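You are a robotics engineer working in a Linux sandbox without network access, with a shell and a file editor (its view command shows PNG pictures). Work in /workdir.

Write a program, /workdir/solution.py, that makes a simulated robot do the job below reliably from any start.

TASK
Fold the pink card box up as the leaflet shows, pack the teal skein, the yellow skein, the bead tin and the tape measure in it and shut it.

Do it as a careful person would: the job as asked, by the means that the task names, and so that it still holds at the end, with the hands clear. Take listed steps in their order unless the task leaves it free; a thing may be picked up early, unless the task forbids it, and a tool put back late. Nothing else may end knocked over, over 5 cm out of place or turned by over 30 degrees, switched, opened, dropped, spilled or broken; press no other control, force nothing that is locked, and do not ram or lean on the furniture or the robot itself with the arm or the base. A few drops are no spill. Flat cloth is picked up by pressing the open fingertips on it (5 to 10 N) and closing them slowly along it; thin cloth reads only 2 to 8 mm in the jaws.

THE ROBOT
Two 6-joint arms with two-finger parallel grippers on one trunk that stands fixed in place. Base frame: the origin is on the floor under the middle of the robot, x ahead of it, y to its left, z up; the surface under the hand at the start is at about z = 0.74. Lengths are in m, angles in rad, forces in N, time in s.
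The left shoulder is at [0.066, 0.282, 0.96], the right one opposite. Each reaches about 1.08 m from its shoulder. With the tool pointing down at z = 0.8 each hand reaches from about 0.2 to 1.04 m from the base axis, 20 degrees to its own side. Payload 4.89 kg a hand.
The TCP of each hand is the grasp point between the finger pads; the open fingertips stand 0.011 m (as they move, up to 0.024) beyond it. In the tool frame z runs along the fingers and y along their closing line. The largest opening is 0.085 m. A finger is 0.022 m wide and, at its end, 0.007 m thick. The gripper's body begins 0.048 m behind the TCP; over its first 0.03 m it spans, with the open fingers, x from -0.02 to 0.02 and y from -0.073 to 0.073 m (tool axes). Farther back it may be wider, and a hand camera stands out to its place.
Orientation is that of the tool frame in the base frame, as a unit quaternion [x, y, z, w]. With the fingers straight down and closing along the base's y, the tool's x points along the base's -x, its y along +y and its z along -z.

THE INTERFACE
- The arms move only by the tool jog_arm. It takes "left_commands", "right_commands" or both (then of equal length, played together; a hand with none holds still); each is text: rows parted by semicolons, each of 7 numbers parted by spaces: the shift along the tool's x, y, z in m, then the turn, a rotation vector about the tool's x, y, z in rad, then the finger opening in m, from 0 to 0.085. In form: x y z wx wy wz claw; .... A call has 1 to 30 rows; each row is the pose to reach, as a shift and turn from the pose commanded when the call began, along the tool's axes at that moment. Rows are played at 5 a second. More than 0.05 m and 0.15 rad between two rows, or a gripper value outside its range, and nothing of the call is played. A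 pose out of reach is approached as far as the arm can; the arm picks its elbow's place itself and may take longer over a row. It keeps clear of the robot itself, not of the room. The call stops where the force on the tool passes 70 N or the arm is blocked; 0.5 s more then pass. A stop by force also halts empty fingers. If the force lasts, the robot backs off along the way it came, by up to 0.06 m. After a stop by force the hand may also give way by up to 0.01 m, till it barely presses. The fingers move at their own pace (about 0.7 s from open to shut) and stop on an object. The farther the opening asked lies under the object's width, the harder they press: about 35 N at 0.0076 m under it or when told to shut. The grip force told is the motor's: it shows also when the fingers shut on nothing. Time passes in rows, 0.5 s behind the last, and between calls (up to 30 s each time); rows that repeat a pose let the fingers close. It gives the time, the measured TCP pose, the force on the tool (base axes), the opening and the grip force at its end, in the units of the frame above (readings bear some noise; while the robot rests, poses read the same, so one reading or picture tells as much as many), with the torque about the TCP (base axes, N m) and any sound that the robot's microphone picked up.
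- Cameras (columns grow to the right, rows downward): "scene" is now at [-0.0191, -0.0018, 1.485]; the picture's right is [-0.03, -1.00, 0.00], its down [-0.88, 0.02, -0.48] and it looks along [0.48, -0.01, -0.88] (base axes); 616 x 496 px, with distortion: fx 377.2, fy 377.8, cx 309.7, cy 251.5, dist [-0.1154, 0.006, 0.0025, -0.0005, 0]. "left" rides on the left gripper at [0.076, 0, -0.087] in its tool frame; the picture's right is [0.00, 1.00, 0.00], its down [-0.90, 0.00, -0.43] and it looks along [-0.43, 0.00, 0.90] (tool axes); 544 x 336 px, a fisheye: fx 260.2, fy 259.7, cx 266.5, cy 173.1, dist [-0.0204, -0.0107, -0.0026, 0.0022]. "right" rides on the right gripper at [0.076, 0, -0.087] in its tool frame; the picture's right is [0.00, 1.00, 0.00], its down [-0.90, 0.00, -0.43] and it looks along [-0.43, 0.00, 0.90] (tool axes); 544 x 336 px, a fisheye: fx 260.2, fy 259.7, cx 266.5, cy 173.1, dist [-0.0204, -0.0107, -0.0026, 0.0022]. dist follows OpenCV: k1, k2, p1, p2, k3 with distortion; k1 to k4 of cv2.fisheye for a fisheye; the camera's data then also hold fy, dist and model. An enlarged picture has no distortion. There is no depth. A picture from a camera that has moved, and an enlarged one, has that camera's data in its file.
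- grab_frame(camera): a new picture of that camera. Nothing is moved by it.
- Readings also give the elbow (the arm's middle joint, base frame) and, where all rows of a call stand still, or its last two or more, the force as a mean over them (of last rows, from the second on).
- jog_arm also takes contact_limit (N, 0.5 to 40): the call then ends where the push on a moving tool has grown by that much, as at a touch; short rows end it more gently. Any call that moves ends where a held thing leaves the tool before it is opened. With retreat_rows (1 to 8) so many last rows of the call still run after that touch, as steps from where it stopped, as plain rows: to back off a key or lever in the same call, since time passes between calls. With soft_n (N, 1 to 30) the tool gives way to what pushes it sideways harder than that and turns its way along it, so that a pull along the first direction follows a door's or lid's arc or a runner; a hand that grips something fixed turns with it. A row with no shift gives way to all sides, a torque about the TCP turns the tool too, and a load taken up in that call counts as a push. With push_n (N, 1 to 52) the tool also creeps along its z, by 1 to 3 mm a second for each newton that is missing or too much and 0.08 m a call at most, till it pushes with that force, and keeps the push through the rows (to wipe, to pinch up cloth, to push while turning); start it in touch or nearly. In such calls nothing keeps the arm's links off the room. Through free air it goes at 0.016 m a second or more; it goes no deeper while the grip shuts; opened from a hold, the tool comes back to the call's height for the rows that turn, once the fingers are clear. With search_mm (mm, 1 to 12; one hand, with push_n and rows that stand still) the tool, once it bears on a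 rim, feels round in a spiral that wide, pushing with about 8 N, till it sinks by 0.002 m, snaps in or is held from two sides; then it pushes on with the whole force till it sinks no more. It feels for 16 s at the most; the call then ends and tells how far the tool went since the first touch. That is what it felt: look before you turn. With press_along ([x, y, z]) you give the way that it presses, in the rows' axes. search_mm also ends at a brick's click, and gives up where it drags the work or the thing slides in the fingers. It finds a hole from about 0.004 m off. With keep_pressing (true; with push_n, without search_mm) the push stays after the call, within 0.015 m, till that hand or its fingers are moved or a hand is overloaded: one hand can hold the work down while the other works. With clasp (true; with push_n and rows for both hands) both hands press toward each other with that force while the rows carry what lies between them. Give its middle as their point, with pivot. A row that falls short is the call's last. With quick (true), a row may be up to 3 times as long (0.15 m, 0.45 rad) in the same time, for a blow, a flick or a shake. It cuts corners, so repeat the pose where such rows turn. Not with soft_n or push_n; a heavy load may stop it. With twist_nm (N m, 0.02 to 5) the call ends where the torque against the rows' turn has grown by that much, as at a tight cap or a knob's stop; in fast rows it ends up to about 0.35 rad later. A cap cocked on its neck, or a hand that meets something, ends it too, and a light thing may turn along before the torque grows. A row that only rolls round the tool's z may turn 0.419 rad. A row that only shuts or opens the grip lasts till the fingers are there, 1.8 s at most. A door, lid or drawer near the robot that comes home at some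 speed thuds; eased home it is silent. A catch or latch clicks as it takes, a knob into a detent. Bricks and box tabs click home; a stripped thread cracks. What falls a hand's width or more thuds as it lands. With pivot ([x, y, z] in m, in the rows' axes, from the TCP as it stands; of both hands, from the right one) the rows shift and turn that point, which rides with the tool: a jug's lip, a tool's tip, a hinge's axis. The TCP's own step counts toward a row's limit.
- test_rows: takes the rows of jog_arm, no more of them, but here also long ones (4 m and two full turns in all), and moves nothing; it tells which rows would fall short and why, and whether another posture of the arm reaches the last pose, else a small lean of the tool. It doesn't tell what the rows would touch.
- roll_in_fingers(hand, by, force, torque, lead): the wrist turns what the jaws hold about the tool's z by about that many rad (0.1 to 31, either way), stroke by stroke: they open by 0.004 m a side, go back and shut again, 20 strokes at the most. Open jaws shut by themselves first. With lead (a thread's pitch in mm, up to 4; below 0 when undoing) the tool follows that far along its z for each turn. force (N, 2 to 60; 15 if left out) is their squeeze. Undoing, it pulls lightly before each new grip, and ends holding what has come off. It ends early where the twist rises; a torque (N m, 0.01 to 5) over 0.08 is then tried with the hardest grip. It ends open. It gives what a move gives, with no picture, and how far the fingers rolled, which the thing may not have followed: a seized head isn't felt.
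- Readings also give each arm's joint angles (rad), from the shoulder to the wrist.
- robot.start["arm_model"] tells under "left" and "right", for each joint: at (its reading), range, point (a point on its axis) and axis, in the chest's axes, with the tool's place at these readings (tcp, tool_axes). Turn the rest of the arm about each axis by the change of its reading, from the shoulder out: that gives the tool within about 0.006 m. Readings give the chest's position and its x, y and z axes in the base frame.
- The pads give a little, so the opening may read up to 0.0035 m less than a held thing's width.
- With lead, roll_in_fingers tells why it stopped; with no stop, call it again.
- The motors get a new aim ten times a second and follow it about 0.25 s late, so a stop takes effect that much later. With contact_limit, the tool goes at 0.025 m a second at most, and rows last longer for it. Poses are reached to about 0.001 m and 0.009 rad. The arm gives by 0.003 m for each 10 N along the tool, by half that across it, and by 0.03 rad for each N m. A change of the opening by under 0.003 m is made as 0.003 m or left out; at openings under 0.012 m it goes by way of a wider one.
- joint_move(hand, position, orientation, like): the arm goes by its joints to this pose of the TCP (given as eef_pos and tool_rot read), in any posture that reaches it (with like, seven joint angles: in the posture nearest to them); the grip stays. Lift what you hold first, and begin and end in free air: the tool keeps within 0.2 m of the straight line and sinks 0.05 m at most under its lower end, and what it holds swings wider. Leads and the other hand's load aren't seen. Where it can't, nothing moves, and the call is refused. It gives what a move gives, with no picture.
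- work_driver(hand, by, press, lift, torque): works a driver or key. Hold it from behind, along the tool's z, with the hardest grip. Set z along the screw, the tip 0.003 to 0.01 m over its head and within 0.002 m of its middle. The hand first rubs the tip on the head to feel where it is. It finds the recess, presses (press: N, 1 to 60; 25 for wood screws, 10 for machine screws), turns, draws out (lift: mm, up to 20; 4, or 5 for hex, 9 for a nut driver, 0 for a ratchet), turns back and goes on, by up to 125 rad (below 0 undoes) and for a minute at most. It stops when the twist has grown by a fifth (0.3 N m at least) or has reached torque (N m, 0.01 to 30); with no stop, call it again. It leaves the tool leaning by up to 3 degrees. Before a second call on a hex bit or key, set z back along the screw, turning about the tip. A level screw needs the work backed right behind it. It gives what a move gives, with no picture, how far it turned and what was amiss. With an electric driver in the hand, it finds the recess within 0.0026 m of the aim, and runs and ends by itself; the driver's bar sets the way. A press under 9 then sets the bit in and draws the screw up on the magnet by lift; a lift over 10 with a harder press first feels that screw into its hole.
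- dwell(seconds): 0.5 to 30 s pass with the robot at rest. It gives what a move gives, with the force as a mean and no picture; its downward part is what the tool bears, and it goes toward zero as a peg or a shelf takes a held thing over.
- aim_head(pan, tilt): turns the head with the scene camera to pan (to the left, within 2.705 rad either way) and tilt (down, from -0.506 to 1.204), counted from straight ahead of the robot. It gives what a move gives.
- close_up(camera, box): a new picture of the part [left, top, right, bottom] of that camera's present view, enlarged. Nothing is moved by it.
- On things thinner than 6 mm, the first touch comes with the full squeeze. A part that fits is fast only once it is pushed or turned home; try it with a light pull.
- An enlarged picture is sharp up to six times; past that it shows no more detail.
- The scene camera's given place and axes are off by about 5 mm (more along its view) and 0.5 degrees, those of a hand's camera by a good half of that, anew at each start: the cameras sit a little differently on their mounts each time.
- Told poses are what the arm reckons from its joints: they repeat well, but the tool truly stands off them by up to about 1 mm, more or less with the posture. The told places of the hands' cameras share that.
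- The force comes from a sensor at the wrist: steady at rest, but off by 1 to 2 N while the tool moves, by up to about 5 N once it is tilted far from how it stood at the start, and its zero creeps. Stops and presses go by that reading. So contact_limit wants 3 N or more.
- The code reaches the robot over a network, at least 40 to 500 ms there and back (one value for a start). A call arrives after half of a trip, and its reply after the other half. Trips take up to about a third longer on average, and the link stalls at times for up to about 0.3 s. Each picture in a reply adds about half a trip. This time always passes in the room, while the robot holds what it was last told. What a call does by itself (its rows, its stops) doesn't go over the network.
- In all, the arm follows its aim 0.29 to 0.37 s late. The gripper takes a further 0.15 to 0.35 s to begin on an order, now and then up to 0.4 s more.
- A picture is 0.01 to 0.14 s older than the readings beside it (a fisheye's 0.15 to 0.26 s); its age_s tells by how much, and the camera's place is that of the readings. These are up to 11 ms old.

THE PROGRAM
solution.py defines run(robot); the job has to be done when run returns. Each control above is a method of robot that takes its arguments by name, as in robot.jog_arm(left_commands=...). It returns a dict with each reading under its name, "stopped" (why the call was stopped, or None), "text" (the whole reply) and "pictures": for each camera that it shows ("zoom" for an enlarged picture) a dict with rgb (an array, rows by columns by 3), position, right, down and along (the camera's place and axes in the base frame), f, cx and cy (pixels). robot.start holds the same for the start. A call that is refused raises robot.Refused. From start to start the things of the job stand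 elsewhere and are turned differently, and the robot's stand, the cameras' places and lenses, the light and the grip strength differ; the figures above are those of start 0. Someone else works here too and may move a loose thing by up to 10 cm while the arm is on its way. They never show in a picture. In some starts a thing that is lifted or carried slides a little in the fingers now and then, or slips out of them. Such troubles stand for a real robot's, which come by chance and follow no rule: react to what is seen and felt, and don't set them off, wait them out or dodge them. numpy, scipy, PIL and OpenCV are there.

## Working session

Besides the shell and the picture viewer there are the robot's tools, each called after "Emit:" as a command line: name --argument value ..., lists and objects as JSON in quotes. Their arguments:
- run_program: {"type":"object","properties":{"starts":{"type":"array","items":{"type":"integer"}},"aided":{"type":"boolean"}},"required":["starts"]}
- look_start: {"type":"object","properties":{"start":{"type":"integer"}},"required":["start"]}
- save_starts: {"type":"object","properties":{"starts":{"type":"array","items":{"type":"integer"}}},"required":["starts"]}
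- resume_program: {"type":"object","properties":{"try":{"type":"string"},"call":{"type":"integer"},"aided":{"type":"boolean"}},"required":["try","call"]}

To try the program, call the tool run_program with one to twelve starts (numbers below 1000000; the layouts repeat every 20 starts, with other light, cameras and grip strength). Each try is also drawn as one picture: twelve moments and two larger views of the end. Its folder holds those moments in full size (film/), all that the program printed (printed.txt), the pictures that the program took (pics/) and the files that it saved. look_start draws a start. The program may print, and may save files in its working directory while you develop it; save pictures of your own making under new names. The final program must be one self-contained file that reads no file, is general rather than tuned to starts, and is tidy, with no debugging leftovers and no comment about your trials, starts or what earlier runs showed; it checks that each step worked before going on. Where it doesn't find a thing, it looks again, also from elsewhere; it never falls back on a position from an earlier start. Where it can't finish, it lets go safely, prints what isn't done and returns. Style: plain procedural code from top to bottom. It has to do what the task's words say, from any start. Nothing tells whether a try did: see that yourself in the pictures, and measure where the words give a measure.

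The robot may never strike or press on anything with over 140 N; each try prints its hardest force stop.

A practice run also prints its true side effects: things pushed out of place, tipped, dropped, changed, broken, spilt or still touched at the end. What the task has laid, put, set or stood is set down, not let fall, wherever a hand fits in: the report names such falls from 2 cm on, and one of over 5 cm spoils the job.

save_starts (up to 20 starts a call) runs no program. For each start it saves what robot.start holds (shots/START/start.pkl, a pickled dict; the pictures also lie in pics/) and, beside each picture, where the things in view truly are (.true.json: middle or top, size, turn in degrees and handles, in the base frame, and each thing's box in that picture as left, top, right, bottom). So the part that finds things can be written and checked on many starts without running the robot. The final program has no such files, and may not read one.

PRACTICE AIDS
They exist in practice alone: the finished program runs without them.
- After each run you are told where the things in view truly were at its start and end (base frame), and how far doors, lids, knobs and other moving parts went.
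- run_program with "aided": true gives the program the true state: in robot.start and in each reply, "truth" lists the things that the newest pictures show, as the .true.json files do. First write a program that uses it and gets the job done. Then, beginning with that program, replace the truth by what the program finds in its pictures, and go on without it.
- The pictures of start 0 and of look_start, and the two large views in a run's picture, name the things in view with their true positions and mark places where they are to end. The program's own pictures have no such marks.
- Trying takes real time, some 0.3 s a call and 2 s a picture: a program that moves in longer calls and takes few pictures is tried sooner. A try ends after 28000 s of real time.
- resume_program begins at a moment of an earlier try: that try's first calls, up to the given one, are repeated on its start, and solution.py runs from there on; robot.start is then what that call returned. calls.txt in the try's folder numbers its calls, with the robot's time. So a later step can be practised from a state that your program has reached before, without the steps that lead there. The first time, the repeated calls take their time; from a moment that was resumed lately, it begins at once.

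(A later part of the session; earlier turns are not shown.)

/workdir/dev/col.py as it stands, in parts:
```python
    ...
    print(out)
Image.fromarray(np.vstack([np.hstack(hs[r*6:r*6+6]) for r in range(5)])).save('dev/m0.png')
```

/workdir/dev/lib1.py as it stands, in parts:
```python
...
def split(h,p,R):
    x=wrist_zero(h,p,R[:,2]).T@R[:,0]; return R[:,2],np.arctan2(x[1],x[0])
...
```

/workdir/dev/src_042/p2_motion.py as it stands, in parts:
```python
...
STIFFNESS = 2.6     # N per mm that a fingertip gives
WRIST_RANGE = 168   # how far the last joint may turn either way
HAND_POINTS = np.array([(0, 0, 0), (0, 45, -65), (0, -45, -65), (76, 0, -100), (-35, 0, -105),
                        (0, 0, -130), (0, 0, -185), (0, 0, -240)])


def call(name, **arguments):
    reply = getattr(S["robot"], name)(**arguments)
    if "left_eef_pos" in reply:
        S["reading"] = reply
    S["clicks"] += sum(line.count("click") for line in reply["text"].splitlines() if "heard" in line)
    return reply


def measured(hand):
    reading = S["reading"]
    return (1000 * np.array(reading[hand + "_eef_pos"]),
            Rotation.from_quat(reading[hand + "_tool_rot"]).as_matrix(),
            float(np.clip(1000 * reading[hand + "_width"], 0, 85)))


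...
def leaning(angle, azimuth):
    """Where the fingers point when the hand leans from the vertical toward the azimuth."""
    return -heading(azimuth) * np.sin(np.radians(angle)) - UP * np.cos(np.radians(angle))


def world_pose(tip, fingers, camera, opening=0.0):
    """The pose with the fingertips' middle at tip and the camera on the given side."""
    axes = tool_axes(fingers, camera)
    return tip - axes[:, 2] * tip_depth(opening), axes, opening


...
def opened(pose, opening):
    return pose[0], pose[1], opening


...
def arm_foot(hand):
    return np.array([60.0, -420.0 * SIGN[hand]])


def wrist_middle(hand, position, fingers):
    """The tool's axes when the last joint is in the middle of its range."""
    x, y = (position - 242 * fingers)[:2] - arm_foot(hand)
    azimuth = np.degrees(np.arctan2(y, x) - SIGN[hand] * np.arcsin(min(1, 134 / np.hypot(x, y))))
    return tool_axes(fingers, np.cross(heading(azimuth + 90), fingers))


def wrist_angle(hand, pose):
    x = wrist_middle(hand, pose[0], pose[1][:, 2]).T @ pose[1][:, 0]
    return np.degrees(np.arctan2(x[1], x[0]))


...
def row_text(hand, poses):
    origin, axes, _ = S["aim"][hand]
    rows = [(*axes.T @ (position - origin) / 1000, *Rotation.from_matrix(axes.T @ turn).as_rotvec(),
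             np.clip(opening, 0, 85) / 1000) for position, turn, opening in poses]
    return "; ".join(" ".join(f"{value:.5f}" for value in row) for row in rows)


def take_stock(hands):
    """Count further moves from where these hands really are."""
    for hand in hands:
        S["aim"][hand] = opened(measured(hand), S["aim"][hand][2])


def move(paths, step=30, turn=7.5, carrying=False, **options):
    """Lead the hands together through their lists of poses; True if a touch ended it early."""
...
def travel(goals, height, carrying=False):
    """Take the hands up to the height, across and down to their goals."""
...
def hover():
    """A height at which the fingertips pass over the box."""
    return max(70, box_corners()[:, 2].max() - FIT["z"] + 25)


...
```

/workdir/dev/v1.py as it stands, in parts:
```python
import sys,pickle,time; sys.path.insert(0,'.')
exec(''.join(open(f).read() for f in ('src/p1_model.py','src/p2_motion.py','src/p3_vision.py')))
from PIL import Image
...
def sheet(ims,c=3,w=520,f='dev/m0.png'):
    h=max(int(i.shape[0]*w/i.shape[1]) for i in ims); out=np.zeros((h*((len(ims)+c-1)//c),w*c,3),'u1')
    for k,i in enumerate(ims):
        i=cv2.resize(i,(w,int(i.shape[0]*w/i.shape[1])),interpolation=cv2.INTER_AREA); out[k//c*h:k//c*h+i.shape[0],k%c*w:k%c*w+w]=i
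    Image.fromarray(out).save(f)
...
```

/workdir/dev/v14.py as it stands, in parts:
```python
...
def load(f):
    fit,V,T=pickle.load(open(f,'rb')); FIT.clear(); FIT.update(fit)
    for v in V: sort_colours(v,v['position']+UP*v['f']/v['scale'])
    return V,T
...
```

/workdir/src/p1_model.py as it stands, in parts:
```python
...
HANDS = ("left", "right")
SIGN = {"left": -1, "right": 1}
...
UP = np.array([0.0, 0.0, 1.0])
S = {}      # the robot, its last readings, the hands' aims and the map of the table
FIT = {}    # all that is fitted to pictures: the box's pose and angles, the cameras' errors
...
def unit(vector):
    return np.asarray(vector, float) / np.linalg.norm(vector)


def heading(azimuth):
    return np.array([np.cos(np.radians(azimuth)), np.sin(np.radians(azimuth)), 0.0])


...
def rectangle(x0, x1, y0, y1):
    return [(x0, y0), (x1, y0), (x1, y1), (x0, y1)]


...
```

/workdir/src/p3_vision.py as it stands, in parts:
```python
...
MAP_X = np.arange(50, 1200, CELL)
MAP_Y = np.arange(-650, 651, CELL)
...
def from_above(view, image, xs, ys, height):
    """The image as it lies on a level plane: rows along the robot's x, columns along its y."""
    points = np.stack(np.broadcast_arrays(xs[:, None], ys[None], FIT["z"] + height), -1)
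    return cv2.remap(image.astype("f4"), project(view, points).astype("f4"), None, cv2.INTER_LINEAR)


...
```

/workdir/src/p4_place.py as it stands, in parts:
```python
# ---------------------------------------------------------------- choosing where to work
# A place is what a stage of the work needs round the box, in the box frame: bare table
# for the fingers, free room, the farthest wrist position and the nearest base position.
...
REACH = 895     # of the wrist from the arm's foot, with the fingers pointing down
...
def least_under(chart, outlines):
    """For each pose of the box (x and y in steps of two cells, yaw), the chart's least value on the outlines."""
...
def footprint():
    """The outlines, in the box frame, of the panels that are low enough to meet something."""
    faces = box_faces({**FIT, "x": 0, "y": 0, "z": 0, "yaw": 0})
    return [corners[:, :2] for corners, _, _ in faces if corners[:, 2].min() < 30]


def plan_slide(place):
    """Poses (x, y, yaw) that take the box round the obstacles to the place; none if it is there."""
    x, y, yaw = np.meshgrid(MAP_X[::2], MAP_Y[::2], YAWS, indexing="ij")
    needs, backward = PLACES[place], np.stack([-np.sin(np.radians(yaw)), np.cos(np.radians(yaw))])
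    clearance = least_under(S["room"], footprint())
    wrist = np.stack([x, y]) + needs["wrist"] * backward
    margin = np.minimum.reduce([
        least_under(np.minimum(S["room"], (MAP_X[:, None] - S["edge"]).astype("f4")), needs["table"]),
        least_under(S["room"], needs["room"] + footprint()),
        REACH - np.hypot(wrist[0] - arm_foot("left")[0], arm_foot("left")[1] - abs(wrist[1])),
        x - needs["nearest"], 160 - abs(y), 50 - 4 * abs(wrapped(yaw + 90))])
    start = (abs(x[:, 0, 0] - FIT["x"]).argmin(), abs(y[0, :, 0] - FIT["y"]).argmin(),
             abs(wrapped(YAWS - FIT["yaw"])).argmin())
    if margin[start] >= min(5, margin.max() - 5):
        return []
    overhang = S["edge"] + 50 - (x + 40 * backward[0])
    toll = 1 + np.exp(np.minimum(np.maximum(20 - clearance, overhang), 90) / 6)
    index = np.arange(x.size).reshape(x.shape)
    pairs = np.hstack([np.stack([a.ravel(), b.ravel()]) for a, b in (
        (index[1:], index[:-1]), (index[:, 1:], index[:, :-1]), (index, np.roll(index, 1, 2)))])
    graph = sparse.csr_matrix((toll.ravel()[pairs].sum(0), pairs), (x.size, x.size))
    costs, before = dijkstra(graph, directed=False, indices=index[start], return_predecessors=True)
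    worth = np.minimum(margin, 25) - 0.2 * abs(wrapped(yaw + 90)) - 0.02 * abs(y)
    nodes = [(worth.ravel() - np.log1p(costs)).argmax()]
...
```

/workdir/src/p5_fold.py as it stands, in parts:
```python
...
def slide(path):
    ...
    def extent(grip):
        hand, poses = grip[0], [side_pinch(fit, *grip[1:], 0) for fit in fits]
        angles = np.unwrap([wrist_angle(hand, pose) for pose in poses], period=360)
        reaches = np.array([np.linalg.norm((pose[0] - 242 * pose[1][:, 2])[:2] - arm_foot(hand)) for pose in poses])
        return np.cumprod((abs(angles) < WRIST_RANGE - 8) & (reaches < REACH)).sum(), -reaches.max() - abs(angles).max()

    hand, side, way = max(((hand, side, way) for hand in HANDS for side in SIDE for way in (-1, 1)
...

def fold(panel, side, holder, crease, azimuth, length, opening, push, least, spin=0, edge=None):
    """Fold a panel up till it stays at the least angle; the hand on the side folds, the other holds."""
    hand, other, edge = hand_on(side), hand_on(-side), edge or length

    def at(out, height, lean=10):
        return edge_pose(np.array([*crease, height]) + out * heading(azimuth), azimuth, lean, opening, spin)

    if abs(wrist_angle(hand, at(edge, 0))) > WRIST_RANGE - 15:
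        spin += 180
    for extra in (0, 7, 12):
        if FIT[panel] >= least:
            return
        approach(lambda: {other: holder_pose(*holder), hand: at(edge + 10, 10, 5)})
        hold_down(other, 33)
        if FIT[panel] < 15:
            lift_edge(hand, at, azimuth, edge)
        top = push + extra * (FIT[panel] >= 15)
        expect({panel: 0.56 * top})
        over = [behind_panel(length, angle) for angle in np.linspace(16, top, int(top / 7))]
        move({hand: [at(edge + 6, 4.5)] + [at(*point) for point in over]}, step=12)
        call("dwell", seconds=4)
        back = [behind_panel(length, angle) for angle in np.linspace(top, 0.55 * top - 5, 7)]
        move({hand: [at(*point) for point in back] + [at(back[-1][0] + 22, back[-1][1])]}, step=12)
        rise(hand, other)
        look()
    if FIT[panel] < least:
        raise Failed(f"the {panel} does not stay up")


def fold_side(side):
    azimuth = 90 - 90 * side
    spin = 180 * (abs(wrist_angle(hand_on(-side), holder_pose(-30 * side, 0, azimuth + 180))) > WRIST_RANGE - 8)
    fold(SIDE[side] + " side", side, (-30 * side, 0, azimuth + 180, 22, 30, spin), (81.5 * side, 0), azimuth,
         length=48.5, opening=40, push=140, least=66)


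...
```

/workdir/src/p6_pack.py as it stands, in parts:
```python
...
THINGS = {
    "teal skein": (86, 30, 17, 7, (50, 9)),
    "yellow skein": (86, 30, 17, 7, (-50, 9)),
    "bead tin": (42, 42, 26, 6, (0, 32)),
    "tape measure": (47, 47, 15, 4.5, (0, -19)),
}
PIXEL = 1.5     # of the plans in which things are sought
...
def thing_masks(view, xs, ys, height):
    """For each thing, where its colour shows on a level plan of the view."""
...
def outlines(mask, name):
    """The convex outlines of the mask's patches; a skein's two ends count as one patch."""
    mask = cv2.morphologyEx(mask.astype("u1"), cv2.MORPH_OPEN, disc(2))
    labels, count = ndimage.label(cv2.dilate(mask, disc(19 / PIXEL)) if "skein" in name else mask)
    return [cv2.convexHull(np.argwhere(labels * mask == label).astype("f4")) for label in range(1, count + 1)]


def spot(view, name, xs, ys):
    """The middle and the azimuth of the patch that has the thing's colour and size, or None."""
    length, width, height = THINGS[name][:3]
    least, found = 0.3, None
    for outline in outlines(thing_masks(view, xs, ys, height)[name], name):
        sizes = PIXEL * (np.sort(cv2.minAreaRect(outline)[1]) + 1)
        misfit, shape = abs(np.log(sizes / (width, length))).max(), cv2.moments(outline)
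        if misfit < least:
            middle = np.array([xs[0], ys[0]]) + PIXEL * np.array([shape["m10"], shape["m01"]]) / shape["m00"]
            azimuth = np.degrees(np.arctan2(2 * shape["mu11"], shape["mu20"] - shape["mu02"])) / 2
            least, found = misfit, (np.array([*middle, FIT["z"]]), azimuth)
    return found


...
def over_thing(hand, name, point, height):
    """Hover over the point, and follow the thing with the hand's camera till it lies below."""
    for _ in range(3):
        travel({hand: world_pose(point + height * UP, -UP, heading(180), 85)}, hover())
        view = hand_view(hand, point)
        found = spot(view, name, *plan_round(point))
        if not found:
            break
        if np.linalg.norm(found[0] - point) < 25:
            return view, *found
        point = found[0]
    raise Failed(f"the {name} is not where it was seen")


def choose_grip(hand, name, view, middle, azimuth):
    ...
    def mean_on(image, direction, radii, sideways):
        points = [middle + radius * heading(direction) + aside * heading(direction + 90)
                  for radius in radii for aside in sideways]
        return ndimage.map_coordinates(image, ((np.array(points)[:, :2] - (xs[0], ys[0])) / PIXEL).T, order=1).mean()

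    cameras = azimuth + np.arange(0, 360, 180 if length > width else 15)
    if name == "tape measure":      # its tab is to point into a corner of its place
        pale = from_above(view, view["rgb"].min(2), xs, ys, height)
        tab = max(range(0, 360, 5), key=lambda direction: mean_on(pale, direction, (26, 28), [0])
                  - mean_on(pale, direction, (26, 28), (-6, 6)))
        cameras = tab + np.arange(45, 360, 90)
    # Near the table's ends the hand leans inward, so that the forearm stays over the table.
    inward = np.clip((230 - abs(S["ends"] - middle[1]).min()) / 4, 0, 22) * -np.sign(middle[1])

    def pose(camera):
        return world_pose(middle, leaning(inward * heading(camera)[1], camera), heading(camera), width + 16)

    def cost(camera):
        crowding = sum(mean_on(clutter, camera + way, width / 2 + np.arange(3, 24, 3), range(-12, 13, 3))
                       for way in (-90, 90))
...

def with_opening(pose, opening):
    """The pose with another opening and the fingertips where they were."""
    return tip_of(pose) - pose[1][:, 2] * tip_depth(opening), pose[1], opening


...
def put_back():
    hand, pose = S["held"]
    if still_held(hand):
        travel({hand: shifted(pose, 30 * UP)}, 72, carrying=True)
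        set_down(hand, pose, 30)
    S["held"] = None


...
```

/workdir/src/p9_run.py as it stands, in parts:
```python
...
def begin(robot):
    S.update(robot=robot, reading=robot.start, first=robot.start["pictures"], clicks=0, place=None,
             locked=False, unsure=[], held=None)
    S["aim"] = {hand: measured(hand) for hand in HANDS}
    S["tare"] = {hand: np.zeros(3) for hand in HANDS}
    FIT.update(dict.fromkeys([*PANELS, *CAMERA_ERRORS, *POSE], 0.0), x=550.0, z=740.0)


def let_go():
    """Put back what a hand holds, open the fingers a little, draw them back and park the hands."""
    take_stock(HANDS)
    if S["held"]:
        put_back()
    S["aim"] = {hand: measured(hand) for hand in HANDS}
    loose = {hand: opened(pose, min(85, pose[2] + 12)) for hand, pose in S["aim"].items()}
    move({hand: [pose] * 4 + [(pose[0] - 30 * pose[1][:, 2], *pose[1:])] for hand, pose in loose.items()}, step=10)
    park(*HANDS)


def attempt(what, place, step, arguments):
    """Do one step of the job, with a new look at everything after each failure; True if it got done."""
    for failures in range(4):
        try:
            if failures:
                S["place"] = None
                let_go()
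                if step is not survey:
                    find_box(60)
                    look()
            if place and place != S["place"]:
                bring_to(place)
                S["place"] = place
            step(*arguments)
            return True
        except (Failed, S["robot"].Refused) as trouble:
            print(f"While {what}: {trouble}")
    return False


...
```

Emit:
resume_program --try "043_start36" --call 97

```text
start 36: the program ran to its end; ended at 282 s after 7 calls; force stops 0; side effects: none; picture: runs/044_start36/film.png
truly, at the start (base frame, m): pink card box middle [0.465, -0.08, 0.741], turned -20.0 degrees; skein middle [0.416, 0.299, 0.757], turned 171.0 degrees; pink card box inside top [0.466, -0.078, 0.743], turned -20.0 degrees; skein middle [0.397, 0.221, 0.757], turned 162.0 degrees; bead tin middle [0.481, -0.402, 0.756], turned -61.0 degrees; tape measure middle [0.405, -0.433, 0.754], turned -39.0 degrees; pink card box lid flap middle [0.546, 0.148, 0.741], turned to 0.0 degrees (shut 90.0, open 0.0); pink card box lid middle [0.521, 0.077, 0.741], turned to -0.0 degrees (shut 90.0, open 0.0); pink card box right lid wing middle [0.611, 0.048, 0.741], turned to 0.0 degrees (shut 90.0, open 0.0); pink card box left lid wing middle [0.433, 0.111, 0.741], turned to 0.0 degrees (shut 90.0, open 0.0); notions board middle [0.442, -0.417, 0.743], turned -69.0 degrees; pink card box back wall middle [0.494, 0.001, 0.741], turned to -0.0 degrees (shut 90.0, open 0.0); pink card box right back ear middle [0.593, -0.035, 0.741], turned to 0.0 degrees (shut 90.0, open 0.0); skein board middle [0.406, 0.26, 0.743], turned 166.0 degrees; pink card box right front ear middle [0.535, -0.198, 0.741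], turned to -0.0 degrees (shut 90.0, open 0.0); pink card box left back ear middle [0.394, 0.036, 0.741], turned to 0.0 degrees (shut 90.0, open 0.0)
truly, at the end (base frame, m): pink card box middle [0.421, -0.108, 0.742], turned -90.0 degrees; skein middle [0.416, 0.299, 0.757], turned 171.0 degrees; pink card box inside top [0.423, -0.108, 0.743], turned -90.0 degrees; skein middle [0.397, 0.221, 0.757], turned 162.0 degrees; bead tin middle [0.481, -0.402, 0.756], turned -61.0 degrees; tape measure middle [0.405, -0.433, 0.754], turned -39.0 degrees; pink card box right front ear middle [0.334, -0.195, 0.765], turned to -1.1 degrees (shut 90.0, open 0.0); pink card box left side middle [0.421, -0.02, 0.765], turned to 75.9 degrees (shut 90.0, open 0.0); pink card box left front ear middle [0.358, -0.049, 0.772], turned to 80.0 degrees (shut 90.0, open 0.0); pink card box left back ear middle [0.483, -0.046, 0.771], turned to 81.0 degrees (shut 90.0, open 0.0); pink card box back wall middle [0.507, -0.107, 0.742], turned to 0.0 degrees (shut 90.0, open 0.0); pink card box front wall middle [0.335, -0.108, 0.742], turned to 0.0 degrees (shut 90.0, open 0.0); pink card box right side middle [0.422, -0.194, 0.765], turned to 78.8 degrees (shut 90.0, open 0.0); pink card box wall top middle [0.308, -0.108, 0.742], turned to -0.0 degrees (shut 90.0, open 0.0); pink card box inner wall middle [0.281, -0.109, 0.742], turned to -0.0 degrees (shut 90.0, open 0.0); pink card box right back ear middle [0.507, -0.194, 0.765], turned to -1.2 degrees (shut 90.0, open 0.0)
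truly, parts that move: pink card box lid flap turns from 90 (shut) to 0 (open) degrees: 0 at the start, 0 to 0 on the way, -0 at the end; pink card box lid turns from 90 (shut) to 0 (open) degrees: -0 at the start, -0 to 0.1 on the way, 0.1 at the end; pink card box right lid wing turns from 90 (shut) to 0 (open) degrees: 0 at the start, 0 to 0 on the way, 0 at the end; pink card box left lid wing turns from 90 (shut) to 0 (open) degrees: 0 at the start, 0 to 0 on the way, 0 at the end; pink card box back wall turns from 90 (shut) to 0 (open) degrees: -0 at the start, -0.1 to 0.1 on the way, 0 at the end; pink card box right back ear turns from 90 (shut) to 0 (open) degrees: 0 at the start, -3 to 0.2 on the way, -1.2 at the end; pink card box right front ear turns from 90 (shut) to 0 (open) degrees: -0 at the start, -3 to 0.1 on the way, -1.1 at the end; pink card box left back ear turns from 90 (shut) to 0 (open) degrees: 0 at the start, -3.8 to 139.5 on the way, 81 at the end
the left hand did not reach its place
time_s: 281.0
left_eef_pos: [0.4211, -0.0692, 0.82]
left_tool_rot: [0.691, 0.697, -0.134, 0.136]
left_ft_force: [0.6, -0.4, -1.0]
left_ft_torque: [0.01, 0.07, -0.01]
left_width: 0.0304
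left_grasp_force: 0.2
left_joint angles: [0.585, 0.468, 0.0, 2.044, 2.735, 1.255, -0.942]
left_elbow: [0.216, 0.3081, 1.339]
right_eef_pos: [0.3204, -0.2327, 0.8254]
right_tool_rot: [0.709, -0.694, 0.025, -0.123]
right_ft_force: [0.6, 0.0, 0.7]
right_ft_torque: [-0.04, 0.1, 0.05]
right_width: 0.0
right_grasp_force: 18.2
right_joint angles: [0.091, -0.155, 0.0, 2.786, 2.852, 1.45, -1.487]
right_elbow: [-0.006, -0.4189, 1.38]
right hand out of reach, approached as far as the arm can: row 3 (row 3: the arm would meet the robot's body; short by 0.005 m and 0.0 rad)
left joints allow a turn about the tool's z of: [2.094, -4.014]
right joints allow a turn about the tool's z of: [4.538, -1.571]
chest position: [0.0001, 0.0001, 0.96]
chest axes: [[1.0, 0.0, 0.0], [0.0, 1.0, 0.0], [0.0, 0.0, 1.0]]
head pan, tilt: [-0.049, 0.963]
left every row is in reach
right right hand would fall short: row 1 (row 1: the arm would meet the robot's body; short by 0.052 m and 0.0 rad; no clear posture reaches the last pose from here; it does with the tool turned by [0.0, -0.262, -0.035] rad about the base axes)
```

```bash
cd /workdir && cat > dev/probe.py <<'E'
def run(robot):
    begin(robot); FIT['z']=740
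    for hand,cam,lean in (('right',180,0),('right',270,0),('right',90,0),('right',180,45),('left',180,0)):
        print(hand,cam,lean,'rows x=150.. step 20; cols |y|=-100.. step 50')
        out=[]
        for y in range(-100,551,50):
            lo=None
            for x in range(450,129,-20):
                f=leaning(lean,180); w=np.array([x,-y*SIGN[hand],0.]); tip=w+242*f; tip[2]=750 if lean==0 else 795
                r=robot.test_rows(**{hand+'_commands':row_text(hand,[world_pose(tip,f,heading(cam))])})['text']
                if 'every row' not in r:
                    lo=f"{x}{'b' if 'body' in r else 'o' if 'other' in r else '?'}"; break
            out.append(f'{y}:{lo}')
        print(' '.join(out))
E
dev/mk probe
```

```text
(no output)
```

Emit:
run_program --starts '[36]'

```text
start 36: the program ran to its end; ended at 378 s after 802 calls; force stops 0; side effects: none; picture: runs/045_start36/film.png
truly, at the start (base frame, m): pink card box middle [0.465, -0.08, 0.741], turned -20.0 degrees; skein middle [0.416, 0.299, 0.757], turned 171.0 degrees; pink card box inside top [0.466, -0.078, 0.743], turned -20.0 degrees; skein middle [0.397, 0.221, 0.757], turned 162.0 degrees; bead tin middle [0.481, -0.402, 0.756], turned -61.0 degrees; tape measure middle [0.405, -0.433, 0.754], turned -39.0 degrees; pink card box lid flap middle [0.546, 0.148, 0.741], turned to 0.0 degrees (shut 90.0, open 0.0); pink card box lid middle [0.521, 0.077, 0.741], turned to -0.0 degrees (shut 90.0, open 0.0); pink card box right lid wing middle [0.611, 0.048, 0.741], turned to 0.0 degrees (shut 90.0, open 0.0); pink card box left lid wing middle [0.433, 0.111, 0.741], turned to 0.0 degrees (shut 90.0, open 0.0); notions board middle [0.442, -0.417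, 0.743], turned -69.0 degrees; pink card box back wall middle [0.494, 0.001, 0.741], turned to -0.0 degrees (shut 90.0, open 0.0); pink card box right back ear middle [0.593, -0.035, 0.741], turned to 0.0 degrees (shut 90.0, open 0.0); skein board middle [0.406, 0.26, 0.743], turned 166.0 degrees; pink card box right front ear middle [0.535, -0.198, 0.741], turned to -0.0 degrees (shut 90.0, open 0.0); pink card box left back ear middle [0.394, 0.036, 0.741], turned to 0.0 degrees (shut 90.0, open 0.0)
truly, at the end (base frame, m): pink card box middle [0.465, -0.08, 0.741], turned -20.0 degrees; skein middle [0.416, 0.299, 0.757], turned 171.0 degrees; pink card box inside top [0.466, -0.078, 0.743], turned -20.0 degrees; skein middle [0.397, 0.221, 0.757], turned 162.0 degrees; bead tin middle [0.481, -0.402, 0.756], turned -61.0 degrees; tape measure middle [0.405, -0.433, 0.754], turned -39.0 degrees; pink card box lid flap middle [0.546, 0.148, 0.741], turned to 0.0 degrees (shut 90.0, open 0.0); pink card box lid middle [0.521, 0.077, 0.741], turned to -0.0 degrees (shut 90.0, open 0.0); pink card box right lid wing middle [0.611, 0.048, 0.741], turned to 0.0 degrees (shut 90.0, open 0.0); pink card box left lid wing middle [0.433, 0.111, 0.741], turned to 0.0 degrees (shut 90.0, open 0.0); notions board middle [0.442, -0.417, 0.743], turned -69.0 degrees; pink card box back wall middle [0.494, 0.001, 0.741], turned to -0.0 degrees (shut 90.0, open 0.0); pink card box right back ear middle [0.593, -0.035, 0.741], turned to 0.0 degrees (shut 90.0, open 0.0); skein board middle [0.406, 0.26, 0.743], turned 166.0 degrees; pink card box right front ear middle [0.535, -0.198, 0.741], turned to -0.0 degrees (shut 90.0, open 0.0); pink card box left back ear middle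 [0.394, 0.036, 0.741], turned to 0.0 degrees (shut 90.0, open 0.0)
truly, parts that move: pink card box lid flap turns from 90 (shut) to 0 (open) degrees: 0 at the start, 0 to 0 on the way, 0 at the end; pink card box lid turns from 90 (shut) to 0 (open) degrees: -0 at the start, -0 to -0 on the way, -0 at the end; pink card box right lid wing turns from 90 (shut) to 0 (open) degrees: 0 at the start, 0 to 0 on the way, 0 at the end; pink card box left lid wing turns from 90 (shut) to 0 (open) degrees: 0 at the start, 0 to 0 on the way, 0 at the end; pink card box back wall turns from 90 (shut) to 0 (open) degrees: -0 at the start, -0 to -0 on the way, -0 at the end; pink card box right back ear turns from 90 (shut) to 0 (open) degrees: 0 at the start, 0 to 0 on the way, 0 at the end; pink card box right front ear turns from 90 (shut) to 0 (open) degrees: -0 at the start, -0 to -0 on the way, -0 at the end; pink card box left back ear turns from 90 (shut) to 0 (open) degrees: 0 at the start, 0 to 0 on the way, 0 at the end
right 180 0 rows x=150.. step 20; cols |y|=-100.. step 50
-100:170b -50:170b 0:170b 50:170b 100:170b 150:170b 200:210b 250:270b 300:290b 350:310b 400:310b 450:310b 500:310b 550:290b
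right 270 0 rows x=150.. step 20; cols |y|=-100.. step 50
-100:210b -50:210b 0:210b 50:210b 100:210b 150:210b 200:210b 250:270b 300:290b 350:310b 400:310b 450:310b 500:310b 550:290b
right 90 0 rows x=150.. step 20; cols |y|=-100.. step 50
-100:210b -50:210b 0:210b 50:210b 100:210b 150:210b 200:210b 250:270b 300:290b 350:310b 400:310b 450:310b 500:310b 550:290b
right 180 45 rows x=150.. step 20; cols |y|=-100.. step 50
-100:None -50:None 0:None 50:None 100:None 150:130b 200:210b 250:250b 300:290b 350:310b 400:330b 450:330b 500:310b 550:310b
left 180 0 rows x=150.. step 20; cols |y|=-100.. step 50
-100:170b -50:170b 0:170b 50:170b 100:170b 150:170b 200:210b 250:250b 300:290b 350:310b 400:310b 450:310b 500:310b 550:290b
```

```bash
cd /workdir; for d in runs/043_start{21,22,23,25,26,30,33}; do echo $d; grep " spot " $d/trace.txt | sed -E "s/[()',]//g; s/\.[0-9]//g; s/ spot//; s/ (skein|tin|measure)//" | awk '{printf "%s%s %s %s,%s[%s,%s]; ", $1,substr($2,1,1),substr($3,1,2),$4,$5,$6,$7}'; echo; done
```

```text
runs/043_start21
262s te 351,456[-454,-29]; 264l te 352,454[-452,-29]; 278l te 382,-46[48,7]; 280s ye 363,377[-374,-15]; 282l ye 364,375[-373,-14]; 296l ye 383,50[-51,8]; 298s be 382,-306[305,11]; 300r be 381,-305[304,10]; 314r be 406,0[0,31]; 316s ta 347,-231[232,-24]; 318r ta 348,-229[231,-23]; 332r ta 356,0[0,-18]; 
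runs/043_start22
276s te 734,286[-367,163]; 278l te 733,285[-365,162]; 292l te 576,-130[51,8]; 294s ye 654,276[-357,81]; 296l ye 654,275[-355,81]; 310l ye 577,-29[-53,7]; 312s be 735,-300[215,168]; 314r be 733,-299[214,167]; 328r be 601,-79[-0,31]; 330s ta 654,-322[241,87]; 332r ta 654,-320[240,87]; 346r ta 550,-79[0,-19]; 
runs/043_start23
278s te 362,212[-212,-35]; 280l te 362,210[-211,-35]; 294l te 407,-49[50,7]; 296s ye 300,262[-263,-94]; 298l ye 300,261[-262,-94]; 312l ye 406,52[-54,7]; 314s be 410,-265[264,9]; 316r be 410,-265[263,9]; 330r be 430,3[-1,31]; 332s ta 494,-274[277,94]; 334r ta 496,-274[277,95]; 348r ta 380,3[-0,-19]; 
runs/043_start25
288s te 570,366[-366,121]; 290l te 569,363[-364,120]; 304l te 450,-50[51,7]; 306s ye 585,286[-286,138]; 308l ye 584,284[-284,137]; 322l ye 452,51[-53,8]; 324s be 423,-300[299,-15]; 326r be 424,-298[296,-14]; 340r be 474,1[-0,30]; 342s ta 466,-227[228,26]; 344r ta 468,-224[225,27]; 358r ta 425,0[0,-18]; 
runs/043_start26
250s te 578,391[-363,98]; 252l te 577,389[-361,97]; 266l te 494,-23[51,8]; 268s ye 577,310[-281,96]; 270l ye 576,309[-280,96]; 284l ye 492,78[-52,7]; 286s be 588,-172[199,99]; 288r be 588,-172[198,100]; 302r be 515,28[-0,30]; 304s ta 525,-227[256,36]; 306r ta 526,-227[255,38]; 320r ta 467,27[0,-18]; 
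runs/043_start30
274s te 803,319[-409,233]; 276l te 803,319[-408,233]; 290l te 577,-142[53,8]; 292s ye None,[,]; 293s ye None,[,]; 295l ye 734,277[-366,164]; 298l ye 735,277[-366,165]; 312l ye 575,-40[-51,6]; 314s be 620,-367[275,51]; 316r be 620,-367[275,50]; 330r be 600,-89[-0,31]; 332s ta 678,-306[216,109]; 334r ta 678,-306[216,109]; 348r ta 549,-90[0,-19]; 
runs/043_start33
265s te 485,247[-328,18]; 267l te 485,244[-325,18]; 281l te 469,-132[51,6]; 283s ye 488,166[-247,20]; 285l ye 489,165[-246,20]; 299l ye 471,-29[-53,7]; 301s be 430,-340[258,-28]; 303r be 430,-340[257,-28]; 317r be 494,-80[0,31]; 319s ta 367,-397[318,-89]; 321r ta 369,-395[317,-88]; 335r ta 445,-79[0,-17]; 
```

```bash
cd /workdir && cat > dev/v15.py <<'E'
exec(open('dev/v2.py').read().rsplit('if __name__',1)[0])
ims=[]
for a in sys.argv[1:]:
    r,n=a.split(':'); d=glob.glob(f'runs/{r}*')[0]
    fit,v,name,xs,ys=pickle.load(open(f'{d}/spot{int(n):03d}.pkl','rb')); FIT.update(fit)
    h=THINGS[name][2]; plan=from_above(v,v['rgb'],xs,ys,h).astype('u1'); m=thing_masks(v,xs,ys,h)[name]
    print(a,name,[np.round(PIXEL*(np.sort(cv2.minAreaRect(o)[1])+1)).tolist() for o in outlines(m,name)],spot(v,name,xs,ys))
    plan[cv2.Canny(m.astype('u1')*255,50,100)>0]=(255,0,0); ims+= [v['rgb'],np.ascontiguousarray(plan[::-1,::-1])]
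sheet(ims,4,480)
E
python3 dev/v15.py 043_start30:292 043_start30:274
```

```text
043_start30:292 yellow skein [[42.0, 90.0]] None
043_start30:274 teal skein [[40.0, 89.0]] (array([803.46287879, 319.90909091, 739.68326768]), np.float64(-52.407363147181904))
```

View /workdir/dev/m0.png

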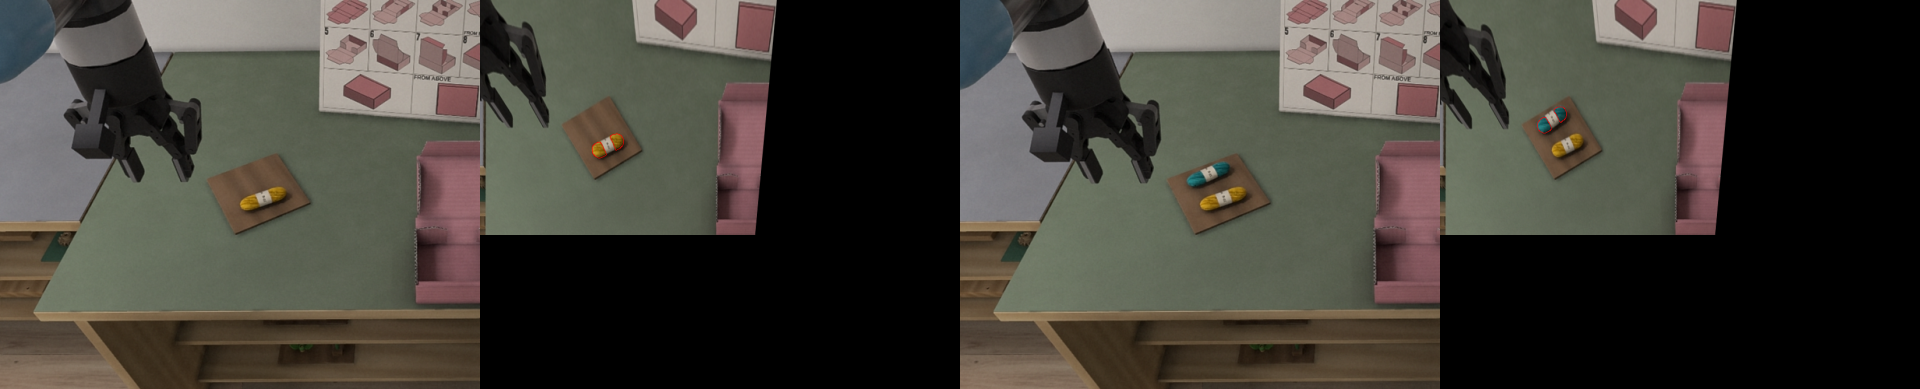

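```bash
cd /workdir && python3 - <<'E'
def sub(f,a,b):
    s=open(f).read(); assert s.count(a)==1,(f,a,s.count(a)); open(f,'w').write(s.replace(a,b))
f='src/p4_place.py'
s=open(f).read(); i=s.index('# A place is what'); j=s.index('YAWS =')
s=s[:i]+'''# A place is what a stage of the work needs round the box, in the box frame: bare table for
# the fingers, free room and the outline within which the wrists move; and the base's least x.

PLACES = {
    "tray": {"table": [rectangle(-170, 170, -33, 33), rectangle(-135, 135, -120, 120), rectangle(-30, 30, -193, 0)],
             "room": [], "nearest": 375,
             "wrists": [(0, 158), (197, -58), (154, -146), (-154, -146), (-197, -58)]},
    "lid": {"table": [rectangle(-157, 157, 155, 205), rectangle(-33, 33, -30, 303)],
            "room": [], "nearest": 310,
            "wrists": [(0, 325), (170, 170), (-170, 170)]},
    "shut": {"table": [rectangle(-85, 85, -62, 62)],
             "room": [rectangle(-85, 85, 0, 235), rectangle(-125, 125, 90, 190)], "nearest": 375,
             "wrists": [(0, 307), (197, -58), (95, -215), (-95, -215), (-197, -58)]},
}
'''+s[j:]
open(f,'w').write(s)
sub(f,'''    wrist = np.stack([x, y]) + needs["wrist"] * backward
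''','''    reach = np.hypot(MAP_X[:, None] - arm_foot("left")[0], abs(MAP_Y) - arm_foot("left")[1]).astype("f4")
''')
sub(f,'''        REACH - np.hypot(wrist[0] - arm_foot("left")[0], arm_foot("left")[1] - abs(wrist[1])),
''','''        least_under(np.minimum(reach - NEAREST, FARTHEST - reach), [needs["wrists"]]),
''')
sub(f,'''    needs, backward = PLACES[place], np.stack([-np.sin(np.radians(yaw)), np.cos(np.radians(yaw))])
    clearance = least_under(S["room"], footprint())
''','''    needs, clearance = PLACES[place], least_under(S["room"], footprint())
''')
sub(f,'(x + 40 * backward[0])','(x - 40 * np.sin(np.radians(yaw)))')
f='src/p2_motion.py'
sub(f,'''WRIST_RANGE = 168   # how far the last joint may turn either way
''','''WRIST_RANGE = 168   # how far the last joint may turn either way
NEAREST = 285       # how near the wrist comes to the arm's foot, with the fingers pointing down
FARTHEST = 895      # and how far from it
''')
sub(f,'''def wrist_middle(hand, position, fingers):
    """The tool's axes when the last joint is in the middle of its range."""
    x, y = (position - 242 * fingers)[:2] - arm_foot(hand)
''','''def wrist_of(position, fingers):
    return (position - 242 * fingers)[:2]


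def reach_of(hand, pose):
    return np.linalg.norm(wrist_of(pose[0], pose[1][:, 2]) - arm_foot(hand))


def wrist_middle(hand, position, fingers):
    """The tool's axes when the last joint is in the middle of its range."""
    x, y = wrist_of(position, fingers) - arm_foot(hand)
''')
f='src/p5_fold.py'
sub(f,'''        reaches = np.array([np.linalg.norm((pose[0] - 242 * pose[1][:, 2])[:2] - arm_foot(hand)) for pose in poses])
        return np.cumprod((abs(angles) < WRIST_RANGE - 8) & (reaches < REACH)).sum(), -reaches.max() - abs(angles).max()
''','''        reaches = np.array([reach_of(hand, pose) for pose in poses])
        possible = (abs(angles) < WRIST_RANGE - 8) & (reaches > NEAREST) & (reaches < FARTHEST)
        return np.cumprod(possible).sum(), -reaches.max() - abs(angles).max()
''')
sub(f,'push, least, spin=0, edge=None):','push, least, hold=4, spin=0, edge=None):')
sub(f,'''        call("dwell", seconds=4)
        back =''','''        call("dwell", seconds=hold)
        back =''')
sub(f,'push=140, least=66)','push=140, least=66, hold=10)')
f='src/p6_pack.py'
sub(f,'least, found = 0.3, None','least, found = 0.4, None')
s=open(f).read(); i=s.index("    # Near the table's ends the hand leans"); j=s.index('def with_opening')
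s=s[:i]+'''
    def pose(camera, lean):
        return world_pose(middle, leaning(lean, camera), heading(camera), width + 16)

    def cost(choice):
        """The hand leans only to reach the thing, or to keep the forearm away from the table's ends."""
        (camera, lean), grip = choice, pose(*choice)
        crowding = sum(mean_on(clutter, camera + way, width / 2 + np.arange(3, 24, 3), range(-12, 13, 3))
                       for way in (-90, 90))
        wrist, reach = abs(wrist_angle(hand, grip)), reach_of(hand, grip)
        outlying = max(0, 230 - abs(S["ends"] - wrist_of(middle, grip[1][:, 2])[1]).min())
        awkward = (wrist > WRIST_RANGE - 8) + (not NEAREST < reach < FARTHEST)
        return 600 * crowding + wrist + 2 * outlying + 3 * abs(lean) + 1000 * awkward

    return pose(*min(itertools.product(cameras, range(-21, 22, 7)), key=cost))


'''+s[j:]
open(f,'w').write(s)
sub(f,'''        travel({hand: world_pose(point + height * UP, -UP, heading(180), 85)}, hover())
        view =''','''        outward = point - (*arm_foot(hand), FIT["z"])
        shift = np.clip(np.linalg.norm(outward), NEAREST + 15, FARTHEST - 30) - np.linalg.norm(outward)
        travel({hand: world_pose(point + shift * unit(outward) + height * UP, -UP, heading(180), 85)}, hover())
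        view =''')
f='src/p9_run.py'
sub(f,'''    take_stock(HANDS)
    if S["held"]:
        put_back()
    S["aim"] = {hand: measured(hand) for hand in HANDS}
    loose = {hand: opened(pose, min(85, pose[2] + 12)) for hand, pose in S["aim"].items()}
    move({hand: [pose] * 4 + [(pose[0] - 30 * pose[1][:, 2], *pose[1:])] for hand, pose in loose.items()}, step=10)
''','''    if S["held"]:
        put_back()
    loose = {hand: opened(pose, min(85, measured(hand)[2] + 12)) for hand, pose in S["aim"].items()}
    move({hand: [pose] * 5 + [(pose[0] - 35 * pose[1][:, 2], *pose[1:])] for hand, pose in loose.items()}, step=10)
''')
sub(f,'range(4)','range(5)')
E
grep -n "REACH" src/*.py; python3 dev/v2.py | cut -c1-200; python3 dev/v9.py 2>&1 | tail -22 | cut -c1-150
```

```text
0 e195 ends[-610  650] pose [403  37 -85] sides [-16  95] | tray n9 [410 -30 -90] [ 20  16  16 -21] | lid n8 [360   0 -90] [ 25  20  20 -25] | shut n4 [400   0 -90] [ 25  40  80 -15] 5.5
1 e195 ends[-590  650] pose [366  45 -70] sides [107  55] | tray n12 [420  10 -85] [ 25  25  60 -30] | lid n6 [380   0 -90] [ 29  25  25 -16] | shut n0   4.9
2 e510 ends[-650  630] pose [724 -11 -79] sides [48 66] | tray n8 [720 -60 -95] [ 10  45  45 -15] | lid n20 [550 -80 -90] [  10   50   50 -144] | shut n5 [ 580 -100  -90] [ 10  65  85 -20] 5.9
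3 e205 ends[-650  630] pose [ 365  -23 -104] sides [-5 35] | tray n10 [430 -20 -90] [ 15  22  22 -40] | lid n6 [390   0 -90] [ 29  32  32 -11] | shut n0   5.4
4 e300 ends[-650  580] pose [ 496  -88 -114] sides [21 66] | tray n8 [ 520 -100  -90] [ 25  45  54 -50] | lid n0   | shut n0   4.2
5 e305 ends[-575  650] pose [442  72 113] sides [ 69 116] | tray n73 [510   0 -90] [   5    5   20 -570] | lid n7 [440   0 -90] [ 30   5   5 -40] | shut n0   6.1
6 e305 ends[-595  650] pose [533  65 -96] sides [32 26] | tray n0   | lid n8 [500  20 -90] [25 25 25 -5] | shut n0   4.9
7 e345 ends[-635  650] pose [ 600   65 -132] sides [ 85 138] | tray n19 [560   0 -90] [  20   18   18 -110] | lid n7 [490   0 -90] [ 31  20  20 -31] | shut n0   5.1
8 e300 ends[-650  565] pose [576 -74  74] sides [38 66] | tray n68 [520 -20 -90] [  25   25   79 -610] | lid n0   | shut n0   4.6
9 e250 ends[-590  650] pose [ 435   75 -102] sides [17  8] | tray n7 [470  80 -85] [ 14  18  30 -18] | lid n14 [410  10 -90] [ 30  18  18 -20] | shut n0   4.5
10 e500 ends[-650  610] pose [694   4 -83] sides [33 82] | tray n9 [710 -50 -95] [15 15 36 -5] | lid n22 [ 550 -100  -90] [  18   15   15 -138] | shut n4 [ 580 -110  -90] [ 14  57  70 -10] 5.3
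11 e355 ends[-650  580] pose [ 578 -109 -114] sides [50 82] | tray n11 [570 -80 -90] [ 20  20  25 -50] | lid n11 [510 -30 -90] [ 27  20  20 -25] | shut n0   4.3
12 e195 ends[-585  650] pose [353  93 -74] sides [38 82] | tray n15 [430  50 -90] [ 25  35  35 -48] | lid n0   | shut n0   5.1
13 e250 ends[-650  605] pose [472 -76 -76] sides [23 53] | tray n4 [480 -80 -90] [ 25  50  50 -10] | lid n0   | shut n0   4.6
14 e250 ends[-585  650] pose [528 110 128] sides [111  11] | tray n49 [470   0 270] [  25   21   29 -510] | lid n3 [440   0 270] [ 25  40  40 -10] | shut n0   5.1
15 e495 ends[-565  650] pose [742  73 -58] sides [ -7 138] | tray n11 [710  40 -85] [ 11  25  25 -70] | lid n22 [550  90 -90] [  16   25   40 -141] | shut n3 [570  80 -90] [12 50 50 -5] 6.1
16 e195 ends[-650  585] pose [465 -68 -19] sides [183  70] | tray n26 [420 -40 -90] [  25   15   15 -230] | lid n9 [370   0 -90] [ 25  25  25 -25] | shut n3 [400   0 -90] [25 55 85 -5] 5.7
17 e200 ends[-650  610] pose [ 362  -62 -125] sides [84 92] | tray n17 [410 -10 -90] [ 15   5   5 -90] | lid n6 [360   0 -90] [ 30  25  25 -25] | shut n4 [400   0 -90] [ 25  50  90 -15] 5.8
18 e260 ends[-585  650] pose [ 469   93 -114] sides [ 1 40] | tray n9 [490  70 -90] [ 25  40  40 -50] | lid n11 [450   0 -90] [29 30 40 -5] | shut n0   4.6
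19 e205 ends[-590  650] pose [426  20 -75] sides [12 40] | tray n8 [420   0 -90] [ 20  10  10 -10] | lid n5 [370   0 -90] [ 30  25  25 -25] | shut n3 [400   0 -90] [25 60 90 -5] 6.7
3 scene skein [-0.8  0.9]-0 [-1.   0.5]1 NONE NONE
3 left skein [1.2 1.6]-3 [ 0.5 -0.3]0 NONE NONE
3 scene bead tin NONE NONE [-1.   0.3] [ 0.5 -1. ]
3 right bead tin NONE NONE [-0.7  0.3] [ 1.7 -0.3]
3 scene tape measure NONE NONE [-1.  0.] [ 0.6 -1. ]
3 right tape measure NONE NONE [-0.6  0.1] [ 1.8 -0.7]
5 scene skein [ 6.2 -2.1]0 [ 4.4 -2.3]0 NONE NONE
5 left skein [ 0.9 -0.1]-1 [-7.5 -2. ]-3 NONE NONE
5 scene skein [ 6.1 -2. ]1 [ 4.5 -2.1]0 NONE NONE
5 left skein [1.8 0.8]0 [ 0.3 -0.3]-0 NONE NONE
5 scene bead tin NONE NONE [-7. -0.] [-4.3 -1.3]
5 right bead tin NONE NONE [-1.8 -0.2] [-1.4  0.1]
5 scene tape measure NONE NONE [-7.3 -0.1] [-4.2 -1.4]
5 right tape measure NONE NONE [-3.1  0.8] [ 0.8 -0.5]
16 scene skein [ 7.4 -0. ]0 [4.9 0.7]-0 NONE NONE
16 left skein [ 2.  -0.4]-1 [-0.3 -0.6]-2 NONE NONE
16 scene skein [ 7.6 -0. ]0 [5.  0.8]-0 NONE NONE
16 left skein [-3.8  1.4]-1 [ 1.9 -0.3]-1 NONE NONE
16 scene bead tin NONE NONE [-7.8  0.5] [-7.4  0.6]
16 right bead tin NONE NONE [-1.4  0.4] [-1.1 -0.3]
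16 scene tape measure NONE NONE [-7.6  0.6] [-7.4  0.7]
16 right tape measure NONE NONE [-0.3 -1.1] [ 1.1 -0.5]
```

```bash
cd /workdir && dev/mk
```

```text
(no output)
```

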